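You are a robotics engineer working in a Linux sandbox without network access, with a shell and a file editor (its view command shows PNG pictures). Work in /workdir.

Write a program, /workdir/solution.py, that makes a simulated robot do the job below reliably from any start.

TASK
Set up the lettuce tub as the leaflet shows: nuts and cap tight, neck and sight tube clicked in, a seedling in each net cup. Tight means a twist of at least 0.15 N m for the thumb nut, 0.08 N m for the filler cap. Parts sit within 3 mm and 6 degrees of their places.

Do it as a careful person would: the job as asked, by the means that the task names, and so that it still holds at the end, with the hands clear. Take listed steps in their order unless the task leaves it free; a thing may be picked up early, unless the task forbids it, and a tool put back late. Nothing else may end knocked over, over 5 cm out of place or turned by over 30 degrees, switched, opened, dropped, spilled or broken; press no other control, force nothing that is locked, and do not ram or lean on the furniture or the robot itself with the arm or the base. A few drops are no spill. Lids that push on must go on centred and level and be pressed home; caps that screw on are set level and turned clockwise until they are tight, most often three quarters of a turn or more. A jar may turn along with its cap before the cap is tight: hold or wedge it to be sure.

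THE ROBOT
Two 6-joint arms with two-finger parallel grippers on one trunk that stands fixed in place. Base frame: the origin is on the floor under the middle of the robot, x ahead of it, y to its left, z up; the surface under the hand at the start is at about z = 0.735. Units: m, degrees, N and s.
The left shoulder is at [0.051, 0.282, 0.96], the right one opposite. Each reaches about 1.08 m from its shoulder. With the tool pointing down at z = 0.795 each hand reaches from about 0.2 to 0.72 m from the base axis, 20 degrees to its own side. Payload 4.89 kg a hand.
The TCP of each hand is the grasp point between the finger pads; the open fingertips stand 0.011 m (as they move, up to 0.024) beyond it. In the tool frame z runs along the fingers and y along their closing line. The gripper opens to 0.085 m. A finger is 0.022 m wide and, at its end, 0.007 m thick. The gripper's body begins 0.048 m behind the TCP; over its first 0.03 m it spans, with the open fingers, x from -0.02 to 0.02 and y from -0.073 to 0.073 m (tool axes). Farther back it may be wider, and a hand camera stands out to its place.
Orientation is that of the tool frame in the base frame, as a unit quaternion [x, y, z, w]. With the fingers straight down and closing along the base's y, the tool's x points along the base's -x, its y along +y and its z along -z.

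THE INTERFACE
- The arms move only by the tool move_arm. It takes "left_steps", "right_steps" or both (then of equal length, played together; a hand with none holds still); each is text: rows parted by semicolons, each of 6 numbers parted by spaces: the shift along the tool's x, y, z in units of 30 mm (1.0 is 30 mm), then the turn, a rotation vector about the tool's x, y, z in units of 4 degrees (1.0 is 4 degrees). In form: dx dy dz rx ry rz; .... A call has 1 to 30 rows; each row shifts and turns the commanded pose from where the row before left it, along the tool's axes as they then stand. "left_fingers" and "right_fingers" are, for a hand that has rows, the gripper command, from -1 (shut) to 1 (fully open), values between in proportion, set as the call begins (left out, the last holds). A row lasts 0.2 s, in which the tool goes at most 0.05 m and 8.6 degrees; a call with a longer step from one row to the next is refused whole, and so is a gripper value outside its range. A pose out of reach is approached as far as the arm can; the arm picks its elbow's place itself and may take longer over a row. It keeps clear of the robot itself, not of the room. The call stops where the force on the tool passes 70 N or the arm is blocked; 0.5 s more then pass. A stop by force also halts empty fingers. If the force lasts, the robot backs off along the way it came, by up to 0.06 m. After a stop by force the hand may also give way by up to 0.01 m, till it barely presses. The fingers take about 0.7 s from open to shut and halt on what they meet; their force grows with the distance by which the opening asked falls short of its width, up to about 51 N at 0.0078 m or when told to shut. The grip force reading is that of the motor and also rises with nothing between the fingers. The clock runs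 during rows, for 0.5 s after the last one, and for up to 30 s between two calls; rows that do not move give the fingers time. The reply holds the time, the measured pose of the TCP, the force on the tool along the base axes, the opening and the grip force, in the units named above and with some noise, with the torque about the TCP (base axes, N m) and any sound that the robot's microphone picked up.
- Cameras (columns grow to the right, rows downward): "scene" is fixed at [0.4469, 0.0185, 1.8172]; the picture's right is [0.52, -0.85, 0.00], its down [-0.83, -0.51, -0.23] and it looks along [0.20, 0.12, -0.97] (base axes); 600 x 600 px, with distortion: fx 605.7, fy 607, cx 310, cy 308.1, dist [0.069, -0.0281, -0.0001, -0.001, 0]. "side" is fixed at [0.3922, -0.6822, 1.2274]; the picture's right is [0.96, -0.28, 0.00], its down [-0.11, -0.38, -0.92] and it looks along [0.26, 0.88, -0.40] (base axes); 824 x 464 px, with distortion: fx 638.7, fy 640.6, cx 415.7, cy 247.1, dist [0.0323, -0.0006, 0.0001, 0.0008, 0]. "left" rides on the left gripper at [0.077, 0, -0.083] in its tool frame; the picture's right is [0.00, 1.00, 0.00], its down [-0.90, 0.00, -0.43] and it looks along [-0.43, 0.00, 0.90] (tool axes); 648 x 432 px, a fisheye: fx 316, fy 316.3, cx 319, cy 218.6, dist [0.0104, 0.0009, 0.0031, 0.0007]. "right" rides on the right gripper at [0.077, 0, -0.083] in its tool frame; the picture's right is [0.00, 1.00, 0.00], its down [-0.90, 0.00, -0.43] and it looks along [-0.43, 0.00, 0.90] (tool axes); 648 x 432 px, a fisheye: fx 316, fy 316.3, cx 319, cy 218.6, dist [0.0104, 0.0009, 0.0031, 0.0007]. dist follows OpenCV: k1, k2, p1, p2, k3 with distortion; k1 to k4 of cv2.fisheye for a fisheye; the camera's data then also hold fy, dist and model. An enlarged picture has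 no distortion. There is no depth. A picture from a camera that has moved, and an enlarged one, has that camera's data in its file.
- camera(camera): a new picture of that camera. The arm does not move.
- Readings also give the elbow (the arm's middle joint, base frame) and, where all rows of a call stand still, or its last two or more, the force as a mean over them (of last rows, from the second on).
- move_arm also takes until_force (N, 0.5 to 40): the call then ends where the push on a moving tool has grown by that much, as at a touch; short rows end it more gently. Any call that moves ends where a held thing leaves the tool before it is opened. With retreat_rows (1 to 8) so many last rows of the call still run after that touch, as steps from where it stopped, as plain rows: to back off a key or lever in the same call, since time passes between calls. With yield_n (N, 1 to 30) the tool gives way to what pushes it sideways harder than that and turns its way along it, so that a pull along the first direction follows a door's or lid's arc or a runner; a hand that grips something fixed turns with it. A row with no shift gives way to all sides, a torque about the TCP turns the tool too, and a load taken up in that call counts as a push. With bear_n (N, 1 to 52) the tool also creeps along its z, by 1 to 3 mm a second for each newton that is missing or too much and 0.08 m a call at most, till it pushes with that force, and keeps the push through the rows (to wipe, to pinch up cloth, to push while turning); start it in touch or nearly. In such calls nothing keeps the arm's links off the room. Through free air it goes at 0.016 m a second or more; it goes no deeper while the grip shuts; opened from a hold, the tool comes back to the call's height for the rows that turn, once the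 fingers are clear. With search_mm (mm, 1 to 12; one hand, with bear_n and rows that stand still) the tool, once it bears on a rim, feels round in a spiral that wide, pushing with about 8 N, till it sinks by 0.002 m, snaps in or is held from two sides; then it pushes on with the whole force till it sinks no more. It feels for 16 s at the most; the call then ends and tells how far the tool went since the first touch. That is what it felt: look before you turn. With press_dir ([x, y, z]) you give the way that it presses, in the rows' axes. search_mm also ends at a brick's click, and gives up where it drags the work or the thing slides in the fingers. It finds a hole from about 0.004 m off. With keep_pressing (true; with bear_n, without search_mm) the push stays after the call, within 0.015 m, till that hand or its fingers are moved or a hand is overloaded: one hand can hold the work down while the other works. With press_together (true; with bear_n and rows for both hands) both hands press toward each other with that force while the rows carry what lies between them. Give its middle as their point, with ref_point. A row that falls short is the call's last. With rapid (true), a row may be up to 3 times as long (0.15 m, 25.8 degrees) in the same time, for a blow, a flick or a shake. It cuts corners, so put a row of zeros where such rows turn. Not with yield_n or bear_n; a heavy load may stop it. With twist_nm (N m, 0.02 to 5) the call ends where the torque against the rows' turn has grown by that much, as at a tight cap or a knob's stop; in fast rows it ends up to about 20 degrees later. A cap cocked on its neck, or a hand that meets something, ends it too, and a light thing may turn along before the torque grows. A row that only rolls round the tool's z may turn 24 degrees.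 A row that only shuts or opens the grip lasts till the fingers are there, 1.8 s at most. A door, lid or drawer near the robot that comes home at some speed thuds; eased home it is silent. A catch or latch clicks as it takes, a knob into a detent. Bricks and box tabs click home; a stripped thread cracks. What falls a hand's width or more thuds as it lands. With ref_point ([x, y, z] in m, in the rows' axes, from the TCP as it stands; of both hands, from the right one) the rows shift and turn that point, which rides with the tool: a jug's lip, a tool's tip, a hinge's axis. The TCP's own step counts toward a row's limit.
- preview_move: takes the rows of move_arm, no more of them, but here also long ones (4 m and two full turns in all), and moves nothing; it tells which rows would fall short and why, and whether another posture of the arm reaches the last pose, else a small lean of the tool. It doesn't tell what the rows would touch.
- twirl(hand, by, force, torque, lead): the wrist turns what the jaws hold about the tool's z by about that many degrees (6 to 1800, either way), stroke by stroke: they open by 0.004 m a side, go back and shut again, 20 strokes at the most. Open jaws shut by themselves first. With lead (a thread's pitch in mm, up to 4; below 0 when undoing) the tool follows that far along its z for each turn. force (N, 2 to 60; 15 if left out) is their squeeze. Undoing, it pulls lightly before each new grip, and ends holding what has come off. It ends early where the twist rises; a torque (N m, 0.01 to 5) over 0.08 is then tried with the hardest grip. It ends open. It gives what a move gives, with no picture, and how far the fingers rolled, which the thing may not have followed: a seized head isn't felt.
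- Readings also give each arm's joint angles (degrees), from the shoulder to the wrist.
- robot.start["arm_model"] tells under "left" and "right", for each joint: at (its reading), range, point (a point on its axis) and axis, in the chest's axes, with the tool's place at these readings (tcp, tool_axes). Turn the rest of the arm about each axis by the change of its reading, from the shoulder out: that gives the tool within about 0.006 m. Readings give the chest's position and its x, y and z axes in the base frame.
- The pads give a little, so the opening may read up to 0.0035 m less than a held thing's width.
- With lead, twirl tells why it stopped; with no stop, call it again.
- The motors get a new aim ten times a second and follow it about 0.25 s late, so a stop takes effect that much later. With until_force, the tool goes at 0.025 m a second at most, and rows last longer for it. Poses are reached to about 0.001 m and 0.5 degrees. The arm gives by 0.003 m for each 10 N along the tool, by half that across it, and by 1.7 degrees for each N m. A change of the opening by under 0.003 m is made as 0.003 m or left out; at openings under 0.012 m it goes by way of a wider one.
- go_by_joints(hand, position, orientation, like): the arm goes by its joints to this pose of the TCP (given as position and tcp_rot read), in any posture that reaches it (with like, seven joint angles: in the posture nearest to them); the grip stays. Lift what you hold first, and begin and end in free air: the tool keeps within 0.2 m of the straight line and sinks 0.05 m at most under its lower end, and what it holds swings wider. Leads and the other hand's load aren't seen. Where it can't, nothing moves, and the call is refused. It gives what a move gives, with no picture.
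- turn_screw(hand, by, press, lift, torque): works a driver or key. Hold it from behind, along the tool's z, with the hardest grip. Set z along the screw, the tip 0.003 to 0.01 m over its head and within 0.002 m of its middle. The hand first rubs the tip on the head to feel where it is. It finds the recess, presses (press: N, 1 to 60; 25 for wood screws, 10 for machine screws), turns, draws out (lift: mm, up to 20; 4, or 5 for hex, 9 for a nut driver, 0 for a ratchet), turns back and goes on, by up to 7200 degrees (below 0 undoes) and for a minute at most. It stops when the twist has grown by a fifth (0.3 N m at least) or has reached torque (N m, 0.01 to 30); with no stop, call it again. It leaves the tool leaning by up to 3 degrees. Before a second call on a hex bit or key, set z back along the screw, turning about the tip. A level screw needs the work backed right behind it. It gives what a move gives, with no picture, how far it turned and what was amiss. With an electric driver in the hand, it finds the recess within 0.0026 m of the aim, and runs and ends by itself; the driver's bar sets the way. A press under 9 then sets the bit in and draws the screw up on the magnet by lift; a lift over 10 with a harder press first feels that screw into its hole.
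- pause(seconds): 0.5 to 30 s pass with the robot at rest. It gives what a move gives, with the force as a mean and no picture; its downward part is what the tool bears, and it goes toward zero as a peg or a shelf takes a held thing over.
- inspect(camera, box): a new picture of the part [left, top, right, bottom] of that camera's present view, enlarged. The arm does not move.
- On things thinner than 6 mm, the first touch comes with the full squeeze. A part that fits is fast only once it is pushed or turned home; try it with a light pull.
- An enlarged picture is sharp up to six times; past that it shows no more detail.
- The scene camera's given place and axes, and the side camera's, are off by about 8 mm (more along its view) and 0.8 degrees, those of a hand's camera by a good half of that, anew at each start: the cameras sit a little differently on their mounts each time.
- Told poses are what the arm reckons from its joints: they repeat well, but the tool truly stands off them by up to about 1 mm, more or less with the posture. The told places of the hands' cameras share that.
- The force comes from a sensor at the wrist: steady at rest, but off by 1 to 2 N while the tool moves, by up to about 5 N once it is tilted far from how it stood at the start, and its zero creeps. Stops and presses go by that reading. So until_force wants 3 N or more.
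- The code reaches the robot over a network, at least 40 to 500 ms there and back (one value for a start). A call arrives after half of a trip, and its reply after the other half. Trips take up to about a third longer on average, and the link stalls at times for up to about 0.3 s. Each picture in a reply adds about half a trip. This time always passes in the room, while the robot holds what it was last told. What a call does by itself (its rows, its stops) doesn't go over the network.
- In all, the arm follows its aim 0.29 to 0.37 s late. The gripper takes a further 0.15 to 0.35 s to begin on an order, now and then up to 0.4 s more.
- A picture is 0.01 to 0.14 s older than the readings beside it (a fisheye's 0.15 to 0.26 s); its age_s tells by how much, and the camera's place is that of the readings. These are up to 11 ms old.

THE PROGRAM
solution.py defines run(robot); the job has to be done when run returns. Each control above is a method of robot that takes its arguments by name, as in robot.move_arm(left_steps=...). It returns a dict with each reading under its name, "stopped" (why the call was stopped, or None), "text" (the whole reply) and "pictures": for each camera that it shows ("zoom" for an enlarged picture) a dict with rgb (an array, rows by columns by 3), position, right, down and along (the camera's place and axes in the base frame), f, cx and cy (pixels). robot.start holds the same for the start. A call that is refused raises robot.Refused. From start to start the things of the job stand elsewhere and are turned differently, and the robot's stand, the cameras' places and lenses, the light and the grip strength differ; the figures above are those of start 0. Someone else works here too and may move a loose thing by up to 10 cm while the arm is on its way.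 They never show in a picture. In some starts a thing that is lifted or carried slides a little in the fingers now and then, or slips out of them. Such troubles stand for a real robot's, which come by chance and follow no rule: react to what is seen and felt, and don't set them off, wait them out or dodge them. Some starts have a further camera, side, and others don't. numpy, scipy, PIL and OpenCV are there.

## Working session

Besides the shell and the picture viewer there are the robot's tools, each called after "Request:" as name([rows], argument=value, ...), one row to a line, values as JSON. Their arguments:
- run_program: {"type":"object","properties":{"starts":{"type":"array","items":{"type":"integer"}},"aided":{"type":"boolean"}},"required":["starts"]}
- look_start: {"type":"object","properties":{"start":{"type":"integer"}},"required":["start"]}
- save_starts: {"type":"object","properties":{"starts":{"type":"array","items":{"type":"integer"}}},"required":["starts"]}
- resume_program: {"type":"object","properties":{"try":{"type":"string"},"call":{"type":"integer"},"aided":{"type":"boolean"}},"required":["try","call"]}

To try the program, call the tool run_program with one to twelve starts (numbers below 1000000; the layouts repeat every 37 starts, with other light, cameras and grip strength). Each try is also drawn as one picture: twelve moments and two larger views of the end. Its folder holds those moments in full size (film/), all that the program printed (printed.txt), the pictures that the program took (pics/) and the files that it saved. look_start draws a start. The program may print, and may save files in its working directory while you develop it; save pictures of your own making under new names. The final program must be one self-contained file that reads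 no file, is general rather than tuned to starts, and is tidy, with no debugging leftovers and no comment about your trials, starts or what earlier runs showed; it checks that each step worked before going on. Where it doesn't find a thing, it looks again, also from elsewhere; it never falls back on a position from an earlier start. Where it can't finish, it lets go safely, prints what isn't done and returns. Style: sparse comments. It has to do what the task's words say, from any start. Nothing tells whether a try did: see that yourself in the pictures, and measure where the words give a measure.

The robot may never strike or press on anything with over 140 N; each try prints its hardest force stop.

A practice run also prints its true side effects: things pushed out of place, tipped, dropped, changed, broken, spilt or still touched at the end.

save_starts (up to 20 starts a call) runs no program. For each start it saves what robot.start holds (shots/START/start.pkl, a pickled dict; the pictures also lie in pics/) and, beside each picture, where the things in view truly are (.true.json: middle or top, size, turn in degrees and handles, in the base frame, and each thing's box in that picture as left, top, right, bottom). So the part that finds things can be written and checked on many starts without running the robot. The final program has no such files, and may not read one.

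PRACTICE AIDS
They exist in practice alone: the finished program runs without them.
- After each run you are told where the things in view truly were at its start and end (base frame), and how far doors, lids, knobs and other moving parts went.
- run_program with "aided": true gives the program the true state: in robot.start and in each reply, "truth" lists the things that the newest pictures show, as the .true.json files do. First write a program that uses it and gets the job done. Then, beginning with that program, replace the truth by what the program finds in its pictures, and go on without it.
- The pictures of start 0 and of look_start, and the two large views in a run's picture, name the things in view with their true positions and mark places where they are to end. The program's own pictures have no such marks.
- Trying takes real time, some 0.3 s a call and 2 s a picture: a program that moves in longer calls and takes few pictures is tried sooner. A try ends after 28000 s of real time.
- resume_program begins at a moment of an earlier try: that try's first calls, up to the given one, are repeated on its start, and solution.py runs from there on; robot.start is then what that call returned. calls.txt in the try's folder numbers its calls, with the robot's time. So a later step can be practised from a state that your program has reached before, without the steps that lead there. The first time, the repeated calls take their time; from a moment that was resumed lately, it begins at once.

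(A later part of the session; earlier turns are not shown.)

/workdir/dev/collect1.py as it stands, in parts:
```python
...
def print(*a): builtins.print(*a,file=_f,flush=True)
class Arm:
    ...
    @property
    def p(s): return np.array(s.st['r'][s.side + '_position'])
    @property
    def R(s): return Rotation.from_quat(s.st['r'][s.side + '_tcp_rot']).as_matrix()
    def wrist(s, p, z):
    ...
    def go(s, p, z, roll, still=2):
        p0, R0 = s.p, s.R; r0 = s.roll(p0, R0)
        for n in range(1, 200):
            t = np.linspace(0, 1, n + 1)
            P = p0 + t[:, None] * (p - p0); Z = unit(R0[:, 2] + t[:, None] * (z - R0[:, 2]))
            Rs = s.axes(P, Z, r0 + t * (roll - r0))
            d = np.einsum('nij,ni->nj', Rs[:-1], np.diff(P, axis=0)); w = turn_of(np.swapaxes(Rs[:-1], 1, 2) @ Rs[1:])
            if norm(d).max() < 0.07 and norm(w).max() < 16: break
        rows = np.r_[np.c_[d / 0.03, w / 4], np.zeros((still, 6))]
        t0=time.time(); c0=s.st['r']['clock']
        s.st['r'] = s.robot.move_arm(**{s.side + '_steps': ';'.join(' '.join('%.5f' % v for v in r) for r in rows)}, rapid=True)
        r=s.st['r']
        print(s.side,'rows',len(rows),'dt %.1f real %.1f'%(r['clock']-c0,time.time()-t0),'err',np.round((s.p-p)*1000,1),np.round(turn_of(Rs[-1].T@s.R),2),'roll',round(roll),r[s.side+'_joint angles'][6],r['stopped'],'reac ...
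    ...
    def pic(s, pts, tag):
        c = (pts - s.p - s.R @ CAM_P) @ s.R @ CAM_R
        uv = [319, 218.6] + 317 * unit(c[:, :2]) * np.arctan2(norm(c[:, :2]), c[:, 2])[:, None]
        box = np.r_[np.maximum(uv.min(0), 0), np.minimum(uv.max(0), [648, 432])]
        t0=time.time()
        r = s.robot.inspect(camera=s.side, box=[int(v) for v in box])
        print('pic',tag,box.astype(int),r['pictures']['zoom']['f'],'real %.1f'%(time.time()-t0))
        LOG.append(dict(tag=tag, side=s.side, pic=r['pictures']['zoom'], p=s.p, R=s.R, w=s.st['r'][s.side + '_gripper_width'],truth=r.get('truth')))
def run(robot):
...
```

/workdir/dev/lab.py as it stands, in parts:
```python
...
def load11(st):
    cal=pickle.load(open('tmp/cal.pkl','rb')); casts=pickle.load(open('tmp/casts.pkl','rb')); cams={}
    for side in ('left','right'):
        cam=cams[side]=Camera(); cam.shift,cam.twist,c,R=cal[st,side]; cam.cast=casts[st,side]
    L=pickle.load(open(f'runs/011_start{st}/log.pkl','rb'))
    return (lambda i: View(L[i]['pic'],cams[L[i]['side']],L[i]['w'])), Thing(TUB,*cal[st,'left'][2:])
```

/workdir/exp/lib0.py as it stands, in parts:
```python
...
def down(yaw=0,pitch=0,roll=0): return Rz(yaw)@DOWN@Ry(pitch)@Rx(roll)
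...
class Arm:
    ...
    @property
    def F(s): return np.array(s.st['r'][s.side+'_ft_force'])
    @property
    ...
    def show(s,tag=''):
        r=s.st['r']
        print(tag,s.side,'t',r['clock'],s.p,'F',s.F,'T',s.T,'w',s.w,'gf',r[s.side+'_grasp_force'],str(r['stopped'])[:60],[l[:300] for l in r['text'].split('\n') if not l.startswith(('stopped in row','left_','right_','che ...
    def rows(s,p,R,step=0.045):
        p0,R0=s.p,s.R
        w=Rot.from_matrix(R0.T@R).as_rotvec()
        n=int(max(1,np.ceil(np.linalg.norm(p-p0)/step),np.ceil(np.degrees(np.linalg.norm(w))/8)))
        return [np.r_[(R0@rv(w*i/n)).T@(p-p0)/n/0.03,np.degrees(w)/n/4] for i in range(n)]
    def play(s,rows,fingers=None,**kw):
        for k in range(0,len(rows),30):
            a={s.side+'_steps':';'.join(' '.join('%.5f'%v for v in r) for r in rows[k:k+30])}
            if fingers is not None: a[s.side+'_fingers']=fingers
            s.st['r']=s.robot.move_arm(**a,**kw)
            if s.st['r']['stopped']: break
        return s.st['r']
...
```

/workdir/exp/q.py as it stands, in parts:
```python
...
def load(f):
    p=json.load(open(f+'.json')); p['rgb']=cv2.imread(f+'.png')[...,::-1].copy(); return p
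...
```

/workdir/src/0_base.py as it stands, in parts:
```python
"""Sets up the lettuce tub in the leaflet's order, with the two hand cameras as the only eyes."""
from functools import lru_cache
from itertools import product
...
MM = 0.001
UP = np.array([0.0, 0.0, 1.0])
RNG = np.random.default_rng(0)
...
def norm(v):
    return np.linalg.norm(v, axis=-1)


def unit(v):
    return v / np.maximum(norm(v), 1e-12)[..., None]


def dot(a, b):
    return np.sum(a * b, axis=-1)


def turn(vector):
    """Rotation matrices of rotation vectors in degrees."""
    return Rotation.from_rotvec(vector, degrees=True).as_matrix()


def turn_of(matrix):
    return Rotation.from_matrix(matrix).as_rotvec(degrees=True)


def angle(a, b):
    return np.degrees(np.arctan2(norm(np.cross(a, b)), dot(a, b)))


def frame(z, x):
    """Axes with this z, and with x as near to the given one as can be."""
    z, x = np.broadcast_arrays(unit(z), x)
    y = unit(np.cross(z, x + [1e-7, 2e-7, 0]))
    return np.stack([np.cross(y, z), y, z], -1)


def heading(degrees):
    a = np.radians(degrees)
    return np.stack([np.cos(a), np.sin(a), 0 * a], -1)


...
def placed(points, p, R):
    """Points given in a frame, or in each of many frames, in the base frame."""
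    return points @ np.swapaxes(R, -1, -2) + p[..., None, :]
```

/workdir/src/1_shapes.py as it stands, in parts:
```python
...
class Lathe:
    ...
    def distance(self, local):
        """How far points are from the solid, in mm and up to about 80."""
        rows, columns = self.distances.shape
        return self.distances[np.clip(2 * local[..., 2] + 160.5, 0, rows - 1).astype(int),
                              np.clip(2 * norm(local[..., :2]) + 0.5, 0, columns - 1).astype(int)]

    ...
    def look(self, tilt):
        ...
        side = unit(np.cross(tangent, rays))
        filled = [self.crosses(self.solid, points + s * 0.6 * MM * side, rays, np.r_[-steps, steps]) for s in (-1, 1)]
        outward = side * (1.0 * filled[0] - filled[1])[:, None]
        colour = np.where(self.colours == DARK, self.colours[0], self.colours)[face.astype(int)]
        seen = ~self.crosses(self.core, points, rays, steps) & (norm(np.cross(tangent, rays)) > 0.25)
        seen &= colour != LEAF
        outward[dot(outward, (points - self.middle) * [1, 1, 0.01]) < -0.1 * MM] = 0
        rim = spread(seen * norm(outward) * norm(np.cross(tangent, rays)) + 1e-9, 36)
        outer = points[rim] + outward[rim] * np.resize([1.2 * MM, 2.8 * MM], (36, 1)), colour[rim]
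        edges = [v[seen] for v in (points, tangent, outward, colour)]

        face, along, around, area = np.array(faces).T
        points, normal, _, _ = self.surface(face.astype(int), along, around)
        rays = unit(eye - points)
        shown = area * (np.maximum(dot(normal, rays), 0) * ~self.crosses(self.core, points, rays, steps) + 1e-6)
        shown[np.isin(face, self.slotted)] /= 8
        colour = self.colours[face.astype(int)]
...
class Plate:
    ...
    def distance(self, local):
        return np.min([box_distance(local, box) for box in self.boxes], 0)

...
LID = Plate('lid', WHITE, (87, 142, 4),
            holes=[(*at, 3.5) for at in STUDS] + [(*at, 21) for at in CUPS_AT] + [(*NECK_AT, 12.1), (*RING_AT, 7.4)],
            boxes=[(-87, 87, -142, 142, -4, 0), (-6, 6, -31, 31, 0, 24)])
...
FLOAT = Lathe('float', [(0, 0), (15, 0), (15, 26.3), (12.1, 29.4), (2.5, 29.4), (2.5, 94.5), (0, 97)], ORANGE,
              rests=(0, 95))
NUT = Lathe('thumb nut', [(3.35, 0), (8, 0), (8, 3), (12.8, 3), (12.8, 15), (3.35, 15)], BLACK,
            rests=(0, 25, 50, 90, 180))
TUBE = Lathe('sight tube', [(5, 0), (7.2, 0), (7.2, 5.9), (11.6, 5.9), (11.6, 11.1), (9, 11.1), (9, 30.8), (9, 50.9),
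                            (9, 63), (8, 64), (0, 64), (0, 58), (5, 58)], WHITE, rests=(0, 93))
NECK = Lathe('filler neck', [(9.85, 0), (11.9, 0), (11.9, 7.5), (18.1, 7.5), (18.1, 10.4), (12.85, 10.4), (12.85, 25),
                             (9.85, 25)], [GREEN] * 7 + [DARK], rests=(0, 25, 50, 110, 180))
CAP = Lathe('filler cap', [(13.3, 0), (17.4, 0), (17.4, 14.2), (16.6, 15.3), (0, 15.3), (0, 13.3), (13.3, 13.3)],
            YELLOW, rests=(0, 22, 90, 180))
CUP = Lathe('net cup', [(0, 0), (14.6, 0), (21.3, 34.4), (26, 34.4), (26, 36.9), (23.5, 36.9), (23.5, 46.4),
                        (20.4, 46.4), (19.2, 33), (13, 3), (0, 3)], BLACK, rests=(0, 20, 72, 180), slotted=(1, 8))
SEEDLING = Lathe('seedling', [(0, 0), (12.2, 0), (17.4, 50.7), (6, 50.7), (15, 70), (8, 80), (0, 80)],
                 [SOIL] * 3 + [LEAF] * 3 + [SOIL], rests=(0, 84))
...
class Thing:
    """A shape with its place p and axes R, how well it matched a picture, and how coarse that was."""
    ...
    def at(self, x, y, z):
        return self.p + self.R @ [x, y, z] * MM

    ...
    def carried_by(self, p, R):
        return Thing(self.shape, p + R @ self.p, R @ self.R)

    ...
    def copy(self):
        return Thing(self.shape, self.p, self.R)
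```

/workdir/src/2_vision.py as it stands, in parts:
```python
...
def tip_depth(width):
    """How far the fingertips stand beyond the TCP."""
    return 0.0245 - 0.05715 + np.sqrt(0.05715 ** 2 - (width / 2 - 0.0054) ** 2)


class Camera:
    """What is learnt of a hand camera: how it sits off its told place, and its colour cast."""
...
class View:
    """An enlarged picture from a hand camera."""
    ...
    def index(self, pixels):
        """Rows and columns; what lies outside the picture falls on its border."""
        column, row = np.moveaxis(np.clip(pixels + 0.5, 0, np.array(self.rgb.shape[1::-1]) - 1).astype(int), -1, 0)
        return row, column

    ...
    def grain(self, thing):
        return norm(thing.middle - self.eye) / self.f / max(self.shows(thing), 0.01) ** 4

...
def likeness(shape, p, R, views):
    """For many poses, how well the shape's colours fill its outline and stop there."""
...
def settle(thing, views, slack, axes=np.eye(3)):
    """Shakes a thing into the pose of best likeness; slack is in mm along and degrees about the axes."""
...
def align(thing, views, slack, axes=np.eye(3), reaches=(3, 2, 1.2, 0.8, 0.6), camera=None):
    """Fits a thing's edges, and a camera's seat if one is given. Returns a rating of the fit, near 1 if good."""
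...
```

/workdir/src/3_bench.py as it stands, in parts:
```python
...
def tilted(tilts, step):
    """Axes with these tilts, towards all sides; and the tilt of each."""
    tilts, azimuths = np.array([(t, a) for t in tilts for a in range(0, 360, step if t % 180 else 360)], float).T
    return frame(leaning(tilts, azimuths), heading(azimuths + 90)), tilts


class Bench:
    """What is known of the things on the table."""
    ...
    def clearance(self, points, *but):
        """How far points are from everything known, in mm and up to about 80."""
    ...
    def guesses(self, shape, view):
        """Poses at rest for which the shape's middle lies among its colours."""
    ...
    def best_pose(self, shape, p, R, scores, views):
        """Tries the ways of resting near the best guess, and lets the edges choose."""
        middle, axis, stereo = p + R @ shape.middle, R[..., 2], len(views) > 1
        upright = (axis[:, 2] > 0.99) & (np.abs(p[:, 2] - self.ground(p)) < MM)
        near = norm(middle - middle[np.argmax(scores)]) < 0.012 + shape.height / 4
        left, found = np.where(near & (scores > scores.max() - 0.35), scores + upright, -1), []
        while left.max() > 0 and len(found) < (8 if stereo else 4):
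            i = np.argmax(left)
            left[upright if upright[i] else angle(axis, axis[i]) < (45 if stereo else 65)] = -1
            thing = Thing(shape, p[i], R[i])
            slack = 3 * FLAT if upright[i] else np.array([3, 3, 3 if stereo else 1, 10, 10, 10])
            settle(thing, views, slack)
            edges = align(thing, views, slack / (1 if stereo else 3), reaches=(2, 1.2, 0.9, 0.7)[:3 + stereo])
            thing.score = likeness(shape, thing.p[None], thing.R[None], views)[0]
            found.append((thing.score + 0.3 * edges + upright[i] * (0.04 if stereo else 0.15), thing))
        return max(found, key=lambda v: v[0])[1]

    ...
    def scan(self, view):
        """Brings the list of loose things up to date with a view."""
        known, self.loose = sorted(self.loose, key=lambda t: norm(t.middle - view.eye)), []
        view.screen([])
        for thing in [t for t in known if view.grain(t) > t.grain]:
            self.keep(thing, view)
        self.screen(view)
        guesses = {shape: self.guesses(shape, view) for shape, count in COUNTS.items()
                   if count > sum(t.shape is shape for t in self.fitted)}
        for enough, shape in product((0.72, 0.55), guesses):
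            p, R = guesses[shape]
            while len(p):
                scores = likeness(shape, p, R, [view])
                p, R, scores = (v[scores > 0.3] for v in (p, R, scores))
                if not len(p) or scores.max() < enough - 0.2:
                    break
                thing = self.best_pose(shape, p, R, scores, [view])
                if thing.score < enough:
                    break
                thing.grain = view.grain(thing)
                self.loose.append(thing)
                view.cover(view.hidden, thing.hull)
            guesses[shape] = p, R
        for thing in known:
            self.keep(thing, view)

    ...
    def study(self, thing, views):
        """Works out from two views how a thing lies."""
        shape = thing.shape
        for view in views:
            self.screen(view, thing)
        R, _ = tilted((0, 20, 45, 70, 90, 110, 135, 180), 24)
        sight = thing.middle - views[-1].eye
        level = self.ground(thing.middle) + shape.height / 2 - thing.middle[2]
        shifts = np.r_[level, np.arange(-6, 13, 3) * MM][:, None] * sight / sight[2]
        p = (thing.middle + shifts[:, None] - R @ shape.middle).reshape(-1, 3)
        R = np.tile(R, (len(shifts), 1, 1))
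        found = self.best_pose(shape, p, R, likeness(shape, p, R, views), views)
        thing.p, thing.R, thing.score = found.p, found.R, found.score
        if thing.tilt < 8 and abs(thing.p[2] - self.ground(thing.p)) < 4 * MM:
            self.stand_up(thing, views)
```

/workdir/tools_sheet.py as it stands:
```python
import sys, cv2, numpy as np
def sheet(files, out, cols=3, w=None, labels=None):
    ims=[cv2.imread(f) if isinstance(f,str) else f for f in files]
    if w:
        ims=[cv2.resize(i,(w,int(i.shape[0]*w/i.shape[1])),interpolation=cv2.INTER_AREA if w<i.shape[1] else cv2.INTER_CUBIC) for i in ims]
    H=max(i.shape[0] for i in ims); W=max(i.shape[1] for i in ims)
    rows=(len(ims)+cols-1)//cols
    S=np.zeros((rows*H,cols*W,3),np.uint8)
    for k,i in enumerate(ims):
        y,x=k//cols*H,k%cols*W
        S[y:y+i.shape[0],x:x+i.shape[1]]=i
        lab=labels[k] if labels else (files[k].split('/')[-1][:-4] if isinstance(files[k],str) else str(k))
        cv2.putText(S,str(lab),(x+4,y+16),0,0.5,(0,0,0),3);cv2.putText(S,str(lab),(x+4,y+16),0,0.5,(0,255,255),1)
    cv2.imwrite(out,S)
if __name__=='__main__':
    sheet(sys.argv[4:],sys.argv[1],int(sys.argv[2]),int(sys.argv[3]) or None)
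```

```bash
cd /workdir && python3 - <<'EOF'
s=open('src/3_bench.py').read()
s=s.replace("(0.04 if stereo else 0.15)","(0.04 if stereo else 0.22)")
s=s.replace("thing.grain = view.grain(thing)\n","thing.grain = view.grain(thing) * (0.85 / thing.score) ** 4\n")
a=s.index("        R, _ = tilted((0, 20, 45"); b=s.index("        thing.p, thing.R, thing.score = found")
s=s[:a]+"""        p, R = self.guesses(shape, views[-1])
        near = norm(p + R @ shape.middle - thing.middle) < 0.015 + shape.height / 2
        p, R = np.r_[p[near], [thing.p]], np.r_[R[near], [thing.R]]
        sight = thing.middle - views[-1].eye
        p, R = np.r_[p, p + 6 * MM * sight / sight[2]], np.r_[R, R]
        found = self.best_pose(shape, p, R, likeness(shape, p, R, views), views)
"""+s[b:]
open('src/3_bench.py','w').write(s)
s=open('src/1_shapes.py').read()
s=s.replace("[1.2 * MM, 2.8 * MM]","[1.5 * MM, 3 * MM]")
open('src/1_shapes.py','w').write(s)
EOF
cat > src/4_arm.py <<'EOF'


# ---------------------------------------------------------------- arms

OPEN = 0.085


@lru_cache(None)
def gripper(opening):
    """Spheres that fill the hand at an opening in mm: their centres in the tool frame and radii in mm."""
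    y, tip = opening / 2, tip_depth(opening * MM) / MM
    half = [(x, y + t, tip, 0) for x in (-11, -5.5, 0, 5.5, 11) for t in (0, 7)]
    half += [(x, y + t, tip - back, 0) for back, thick in ((8, 9), (18, 12), (30, 14))
             for x in (-11, 0, 11) for t in (0, thick)]
    half += [(0, y + 10, tip - 40, 11), (0, y + 20, tip - 51, 13), (0, y / 2 + 30, -64, 20), (0, 20, -68, 20)]
    spheres = np.array([(x, side * y, z, r) for x, y, z, r in half for side in (-1, 1)]
                       + [(0, 0, z, 42) for z in (-110, -150, -190)]
                       + [(82, 0, -100, 26), (52, 0, -104, 20), (-42, 0, -102, 22), (0, 0, -242, 58)])
    return spheres[:, :3] * MM, spheres[:, 3]


class Arm:
    """One arm with its hand and camera. Poses are those of the TCP as the camera's data give it."""

    def __init__(self, robot, side):
        self.robot, self.side, self.mirror = robot, side, 1 if side == 'left' else -1
        self.shoulder = np.array([0.06, 0.42 * self.mirror, 0.96])
        self.camera, self.bias, self.load = Camera(), np.zeros(3), None
        self.read(robot.start)

    def read(self, reply):
        self.p = np.array(reply[self.side + '_position']) + self.bias
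        self.R = Rotation.from_quat(reply[self.side + '_tcp_rot']).as_matrix()
        self.force = np.array(reply[self.side + '_ft_force'])
        self.width, self.squeeze = reply[self.side + '_gripper_width'], reply[self.side + '_grasp_force']
        self.stopped, self.text = reply.get('stopped'), reply.get('text', '')

    @property
    def held(self):
        return self.load.carried_by(self.p, self.R)

    def wrist(self, p, z):
        """The direction of the wrist's middle link, its two joints, and how much reach is left."""
        out = p - 0.242 * z - self.shoulder
        aside = np.arcsin(np.minimum(0.134 / norm(out[..., :2]), 1))
        ahead = heading(np.degrees(np.arctan2(out[..., 1], out[..., 0]) + self.mirror * aside))
        left = np.cross(UP, ahead)
        link = unit(np.cross(z, left))
        joint = out - 0.1 * link
        joints = self.shoulder + np.stack([joint, joint + 0.127 * self.mirror * left], -2)
        return link, joints, 0.816 - np.hypot(dot(joint, ahead), joint[..., 2])

    def spare(self, p, z):
        """How far a pose lies within the room that the arm works in."""
        return np.minimum(self.wrist(p, z)[2], np.minimum(self.mirror * p[..., 1] + 0.45, (p - 0.242 * z)[..., 0] - 0.2))

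    def roll(self, p, R):
        link = self.wrist(p, R[..., 2])[0]
        return np.degrees(np.arctan2(dot(link, R[..., 1]), -dot(link, R[..., 0])))

    def axes(self, p, z, roll):
        return frame(z, -self.wrist(p, z)[0]) @ turn(np.multiply.outer(roll, UP))

    def body(self, p, R, opening):
        """Spheres that fill the hand and the wrist in these poses."""
        centres, radii = gripper(round(opening / MM))
        return np.concatenate([placed(centres, p, R), self.wrist(p, R[..., 2])[1]], -2), np.r_[radii, 62, 66]

    def play(self, rows, opening=None, **options):
        if opening is not None:
            options[self.side + '_fingers'] = float(np.clip(2 * opening / OPEN - 1, -1, 1))
        for first in range(0, len(rows), 30):
            text = ';'.join(' '.join(f'{v:.5f}' for v in row) for row in rows[first:first + 30])
            self.read(self.robot.move_arm(**{self.side + '_steps': text}, **options))
            if self.stopped:
                break

    def follow(self, p, R, still=2, **options):
        """Goes through the poses, one to a row."""
        p, R = np.r_[[self.p], p], np.r_[[self.R], R]
        shifts = np.einsum('nij,ni->nj', R[:-1], np.diff(p, axis=0)) / 0.03
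        turns = turn_of(np.swapaxes(R[:-1], 1, 2) @ R[1:]) / 4
        self.play(np.r_[np.c_[shifts, turns], np.zeros((still, 6))], **options)

    def line(self, p, R=None, step=0.03, **options):
        swing = turn_of(self.R.T @ (self.R if R is None else R))
        t = np.linspace(0, 1, int(max(norm(p - self.p) / step, norm(swing) / 6)) + 2)[1:, None]
        self.follow(self.p + t * (p - self.p), self.R @ turn(t * swing), **options)

    def adjust(self, p, R):
        """Comes to rest at a pose close by."""
        for _ in range(3):
            if norm(p - self.p) < 0.3 * MM and norm(turn_of(self.R.T @ R)) < 0.25:
                break
            self.line(p, R)

    def feel_down(self, z, slow=0.0, force=4):
        """Goes straight down to a height, slowly at the end. Tells whether it touched something."""
        fast = max(self.p[2] - z - slow, 0)
        drops = np.r_[np.linspace(0, fast, int(fast / 0.005) + 2)[1:],
                      np.linspace(fast, self.p[2] - z, int(slow / 0.0016) + 2)[1:]]
        self.follow(self.p - drops[:, None] * UP, np.tile(self.R, (len(drops), 1, 1)), until_force=force)
        return bool(self.stopped)

    def press(self, force, rows=8, **options):
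        self.play(np.zeros((rows, 6)), bear_n=force, **options)

    def grip(self, opening):
        self.play(np.zeros((1, 6)), opening)

    def look(self, centre, half):
        """An enlarged picture of the square round a point."""
        corners = centre + half * np.array(list(product((-1, 0, 1), (-1, 0, 1), (0,))))
        sight = (corners - self.p - self.R @ CAMERA_AT) @ self.R @ CAMERA_AXES
        pixels = [324, 216] + 317 * unit(sight[:, :2]) * np.arctan2(norm(sight[:, :2]), sight[:, 2])[:, None]
        box = np.r_[np.clip(pixels.min(0), 0, [580, 370]), np.clip(pixels.max(0), 60, [648, 432])]
        reply = self.robot.inspect(camera=self.side, box=[int(v) for v in box])
        view = View(reply['pictures']['zoom'], self.camera, self.width)
        self.bias, self.p = self.bias + view.tool_p - self.p, view.tool_p
        return view
EOF
cat > src/5_plan.py <<'EOF'


# ---------------------------------------------------------------- grips

# Where on its axis a part is held, how far past that the fingertips reach, its width there and the
# opening to ask for, all in mm. The first hold is the best.
HOLDS = {
    FLOAT: [(75, 13, 5, 0), (48, 6, 5, 0), (14, 4, 30, 24), (14, 0, 30, 24)],
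    NUT: [(9, 5.5, 25.6, 0), (9, 2, 25.6, 0), (9, -1, 25.6, 0)],
    TUBE: [(46, 20, 18, 0), (32, 5, 18, 0), (32, 1, 18, 0), (44, 4, 18, 0), (44, 0, 18, 0), (22, 1, 18, 0)],
    NECK: [(19, 7, 25.7, 0), (19, 3, 25.7, 0), (9, 5, 36, 0), (9, 1, 36, 0)],
    CAP: [(8, 5, 34.8, 28), (8, 1, 34.8, 28), (8, -2, 34.8, 28)],
    CUP: [(43, 4.5, 49, 45.5), (43, 1.5, 49, 45.5), (35.6, 7, 52, 48.5), (35.6, 2, 52, 48.5)],
    SEEDLING: [(48, 7, 35, 32.5), (48, 3, 35, 32.5), (42, 5, 34, 31.5)],
    LID: [(13, 10, 12, 0)],
}
LEANS = (0, 10, 20, 32, 45, 57, 70, 90, 110, 125, 138)


class Grip:
    """A pose of the tool in a part's own frame, with the openings that go with it."""

    def __init__(self, hold, lean, play, cost):
        height, reach, self.width, self.ask = np.array(hold) * MM
        self.lean, self.opening, self.cost = lean, self.width + play * MM, cost
        self.R = turn([0, 180.0 + lean, 0])
        self.p = height * UP + self.R[:, 2] * (reach - tip_depth(self.width))

    def poses(self, p, R):
        return p + R @ self.p, R @ self.R


@lru_cache(None)
def grips(shape):
    """The grips in which nothing but the pads meets the part."""
    if shape is LID:
        found = [Grip(HOLDS[LID][0], 0, 20, 0) for _ in range(2)]
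        for grip, yaw in zip(found, (90, 270)):
            grip.R = turn(yaw * UP) @ grip.R
        return found
    found = []
    for (rank, hold), lean, play in product(enumerate(HOLDS[shape]), {*LEANS, *np.negative(LEANS)}, (13, 6)):
        grip = Grip(hold, lean, play, 0.3 * rank + abs(lean) / 40 + 3 / play)
        centres, radii = gripper(round(hold[2] + 2))
        if np.min(shape.distance(placed(centres, grip.p, grip.R) / MM) - 1.1 * radii) > 0:
            found.append(grip)
    return found


def hand_costs(bench, arm, choices, p, R, *but):
    """How awkward each grip is on a part in each of the poses; infinite where it cannot be done."""
    costs = np.full((len(choices), len(R)), np.inf)
    tools = [np.array(v) for v in zip(*[grip.poses(p, R) for grip in choices])]
    spare = np.minimum(*[arm.spare(tools[0] + rise * UP, tools[1][..., 2]) for rise in (0, 0.07)])
    tilt, roll = angle(tools[1][..., 2], -UP), np.abs(arm.roll(*tools))
    usable = (spare > 0.012) & (tilt < 60) & (roll < 168)
    for opening in {grip.opening for grip in choices}:
        these = usable & np.array([grip.opening == opening for grip in choices])[:, None]
        room = np.full(costs.shape, 99.0)
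        for rise, weight in ((0, 3), (6, 1), (25, 1), (55, 1)):
            these &= room > 1.5
            if these.any():
                centres, radii = arm.body(tools[0][these] + rise * MM * UP, tools[1][these], opening)
                gaps = (bench.clearance(centres, *but) - radii) * np.where(radii, 0.4, weight)
                room[these] = np.minimum(room[these], gaps.min(-1))
        these &= room > 1.5
        costs[these] = (6 / room + tilt / 50 + (roll / 170) ** 2 + 0.01 / spare)[these]
    return costs


class Plan:
    """Which arm takes a thing by which grip, and how the thing is turned where it is set down."""

    def __init__(self, arm, grip, goal, cost):
        self.arm, self.grip, self.goal, self.cost = arm, grip, goal, cost


def plan(bench, arms, thing, goals, lean, without=()):
    """The easiest way to bring a thing to the first of the goals that can be reached, or None."""
    choices = [grip for grip in grips(thing.shape) if abs(grip.lean) <= lean]
    spins = turn(np.arange(0, 1 if thing.shape is LID else 360, 15)[:, None] * UP)
    picks = [(arm, hand_costs(bench, arm, choices, thing.p, thing.R @ spins, thing, *without)) for arm in arms]
    for goal in goals:
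        plans = []
        for arm, pick in picks:
            able = np.flatnonzero(np.isfinite(pick.min(1)))
            if len(able):
                place = hand_costs(bench, arm, [choices[i] for i in able], goal.p, spins @ goal.R, thing, *without)
                for i, row in zip(able, place):
                    j, k = np.argmin(pick[i] + RNG.uniform(0, 0.1, len(spins))), np.argmin(row)
                    grip = copy(choices[i])
                    grip.p, grip.R = grip.poses(0, spins[j])
                    cost = pick[i, j] + row[k] + grip.cost + 0.3 * arms.index(arm)
                    plans.append(Plan(arm, grip, Thing(thing.shape, goal.p, spins[k] @ goal.R @ spins[j].T), cost))
        best = min(plans, key=lambda v: v.cost, default=None)
        if best and best.cost < np.inf:
            return best
    return None
EOF
sed -i 's/^from functools import lru_cache/from copy import copy\nfrom functools import lru_cache/' src/0_base.py
cat > dev/t_plan.py <<'EOF'
exec(open('dev/lab.py').read())
class Fake:
    start=pickle.load(open('shots/0/start.pkl','rb'))
arms=[Arm(Fake,'right'),Arm(Fake,'left')]
print({s.name:len(grips(s)) for s in HOLDS})
for st in map(int,sys.argv[1:]):
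    get,tub=load11(st); B=Bench(tub); B.lid=Thing(LID,tub.at(45,280,-55),turn([0,0,90.]))
    V=[get(i) for i in (0,10,16,17)]; settle(B.leaflet,V,np.array([8,25,0.1,0.1,0.1,2])); align(B.leaflet,V,np.array([5,20,.1,.01,.01,1]),reaches=(10,6,4,2))
    for i in (6,10,16,17,18,19): B.scan(get(i))
    print('start',st,tub.p); t0=time.time(); o=[]
    for t in [B.lid]+B.loose:
        g={LID:(0,0,5),FLOAT:(-52,-100,-67.5),NUT:(0,128,5),TUBE:(-52,-100,-1),NECK:(52,-100,-2.5),CAP:(52,-100,9),CUP:(46,88,-29),SEEDLING:(46,88,-26)}[t.shape]
        P=plan(B,arms,t,[Thing(t.shape,tub.at(*g),tub.R)],20 if t.shape in (CUP,SEEDLING) else 0) if t.tilt<5 else None; kind='D'
        if not P: P=plan(B,arms,t,[Thing(t.shape,tub.at(-220,y,-80),np.eye(3)) for y in (-80,-160,0)],180); kind='S'
        o.append('%s:%s'%(t.shape.name.split()[-1][:4],'NONE' if not P else '%s%s%d/%.1f'%(kind,P.arm.side[0],P.grip.lean,P.cost)))
    print(' ',*o,'%.1fs'%(time.time()-t0))
EOF
python3 dev/t_plan.py 0 1 2 3 4 5 6 7 8 9 10 11
```

```text
{'float': 150, 'thumb nut': 126, 'sight tube': 218, 'filler neck': 120, 'filler cap': 126, 'net cup': 152, 'seedling': 126, 'lid': 2}
start 0 [0.66 0.23 0.81]
  lid:Dl0/1.5 cap:Dr0/1.5 nut:Sr-20/3.3 cup:Dl0/1.5 floa:NONE cup:Dl0/1.6 cup:Dl0/1.6 cup:Dl0/1.7 cup:Dl0/1.6 cup:Dl0/2.1 seed:Dl0/1.7 seed:Dl0/1.7 seed:Dl0/1.6 seed:Dl0/1.7 neck:Dr0/1.6 seed:Dl0/1.7 seed:Dl0/1.6 nut:Sr-10/3.5 floa:Dr0/1.4 tube:NONE 10.2s
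start 1 [0.76 0.13 0.81]
  lid:Dl0/1.6 floa:Dr0/1.4 cap:Dr0/1.7 cup:Dl0/1.8 nut:Dl0/2.4 nut:Sr0/2.2 cup:Dl-10/2.6 cup:Dl-20/3.3 seed:Dl0/2.1 neck:Dr0/1.8 seed:Dl-20/3.4 cup:Dr-20/3.5 seed:Dl-10/3.2 seed:Dl-10/2.6 seed:Dl0/2.1 seed:Dl0/2.0 tube:NONE cup:Dl-10/2.4 cup:Dl0/1.6 6.1s
start 2 [0.66 0.13 0.81]
  lid:Dl0/1.5 floa:Dr0/1.4 cap:Dr0/1.4 cup:Dl0/1.6 nut:Sr0/2.2 cup:Dl0/1.8 cup:Dl0/1.7 cup:Dr-10/2.2 seed:Dr-10/2.2 seed:Dl0/1.8 seed:Dl0/1.8 seed:Dl0/1.7 neck:Dr0/1.5 seed:Dl0/1.7 cup:NONE seed:Dl0/1.7 tube:Sr-57/8.2 cup:Dl0/1.5 nut:Dl0/1.7 8.8s
start 3 [0.61 0.23 0.81]
  lid:Dl0/1.5 cup:Dl0/1.5 cup:Dl0/1.5 cap:Dr0/1.5 nut:Dl0/1.8 cup:Dl0/1.6 cup:Dl0/1.6 cup:Dl0/1.6 seed:Dl0/1.7 seed:Dl0/1.7 cup:Dl0/2.3 seed:Dl0/1.7 tube:NONE seed:Dl0/1.7 seed:Dl0/1.6 neck:NONE seed:Dl0/1.6 floa:Dr0/1.4 nut:Sr0/2.0 9.6s
start 4 [0.61 0.28 0.82]
  lid:Dl0/1.6 floa:Dr0/1.4 cup:Dl0/1.6 cap:Dr0/1.6 nut:Dl0/2.2 cup:Dl0/1.5 cup:Dl0/1.5 cup:Dl0/1.6 cup:Dl0/1.6 seed:Dl0/1.6 seed:Dl0/1.6 seed:Dl0/1.6 tube:NONE seed:Dl0/1.6 neck:Dr0/1.6 seed:Dl0/1.6 seed:Dl0/1.6 cup:Dl0/1.5 nut:Dl0/1.7 8.0s
start 5 [0.76 0.08 0.81]
  lid:Dl0/1.5 nut:Sr0/2.4 cup:Dl0/1.7 nut:Dl0/1.7 seed:Dl-10/2.5 cup:Dr-20/2.8 cup:Dr-20/2.8 cup:Dr-20/3.0 cup:Dr-20/2.8 tube:NONE seed:Dr-20/3.0 neck:Dr0/1.6 seed:Dl-20/3.3 cup:Dr-20/2.9 seed:Dl-10/2.8 seed:Dl-10/2.5 seed:Dl0/2.0 floa:Dr0/1.4 cap:Dr0/2.4 5.4s
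start 6 [0.76 0.18 0.81]
  lid:Dl0/1.6 nut:Sr0/2.4 floa:Sr57/5.6 cup:Dl0/1.6 cup:Dl0/1.9 nut:Sr0/2.4 cup:Dl-10/2.6 cup:Dl-10/2.4 cup:Dl-20/3.0 cup:Sr0/1.3 seed:Dl-20/3.5 seed:Dl-10/3.0 seed:Dl-10/2.6 seed:Dl0/2.2 neck:Sr0/1.9 tube:Sr57/7.5 seed:Dl0/2.0 seed:Dl0/1.9 seed:NONE cap:Sr0/1.8 9.3s
start 7 [0.71 0.28 0.81]
  lid:Dl0/1.6 floa:Dr0/1.5 cup:Dl0/1.5 cap:Dl0/1.7 nut:Dl0/1.7 cup:Dl0/1.6 nut:Dl0/1.9 cup:Dl0/1.6 cup:Dl0/1.6 cup:Dl0/1.7 cup:Dl-10/2.3 seed:Dl0/1.9 seed:Dl0/1.8 seed:Dl0/1.8 seed:Dl0/1.8 neck:Sr-10/2.5 tube:NONE seed:Dl0/1.7 seed:Dl0/1.7 7.6s
start 8 [0.66 0.18 0.82]
  lid:Dl0/1.5 cap:Dr0/1.4 cup:Dl0/1.6 cup:Dl0/1.6 nut:Dl0/2.2 cup:Dl0/1.6 cup:Dl0/1.8 cup:Dl-10/2.5 seed:Dl0/1.9 seed:Dl0/1.7 seed:Dl0/1.7 seed:Dl0/1.7 seed:Dl0/1.7 neck:Dr0/1.6 tube:Sr57/6.0 seed:Dl0/1.6 cup:Dl0/1.6 floa:Dr0/1.4 nut:Sr0/2.9 9.2s
start 9 [0.76 0.23 0.81]
  lid:Dl0/1.6 cup:Dl0/1.6 cup:Dl0/1.7 nut:Dl0/1.9 nut:Sr0/2.3 cap:Dl0/2.1 cup:Dl0/1.9 cup:Dl-10/2.5 cup:Dl-20/3.2 seed:Dl-20/3.3 seed:Dl-10/2.7 tube:NONE seed:Dl-10/2.5 seed:Dl0/2.1 seed:Dl0/1.9 neck:Sr-20/3.2 seed:Dl0/1.9 cup:Dl0/1.6 floa:Dr0/1.5 6.9s
start 10 [0.71 0.23 0.82]
  lid:Dl0/1.6 nut:Dl0/2.5 cup:Dl0/1.6 cup:Dl0/1.6 nut:Sr-20/3.9 cup:Dl0/1.8 cup:Dl0/1.7 cup:Dl0/1.9 cup:Dl-20/3.0 seed:Dl-10/2.5 seed:Dl0/1.9 seed:Dl0/1.8 seed:Dl0/1.8 neck:Sr-10/3.0 seed:Dl0/1.7 tube:Sr57/7.5 seed:NONE seed:Dl0/1.7 floa:Dr0/1.4 cap:Dl0/1.6 8.5s
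start 11 [0.71 0.13 0.81]
  lid:Dl0/1.5 cup:Dl0/1.6 cap:Dr0/1.4 cup:Dl0/1.6 cup:Dl0/1.7 nut:Sr0/2.3 nut:Sr0/1.6 cup:Dl0/2.1 cup:Dr-20/2.8 cup:Dr-20/2.8 seed:Dr-20/2.8 seed:Dl-10/2.5 tube:Sr-57/10.3 seed:Dl0/1.7 seed:Dl0/1.9 neck:Dr0/1.7 seed:Dl0/1.7 seed:Dl0/1.7 floa:Dr0/1.4 9.1s
```

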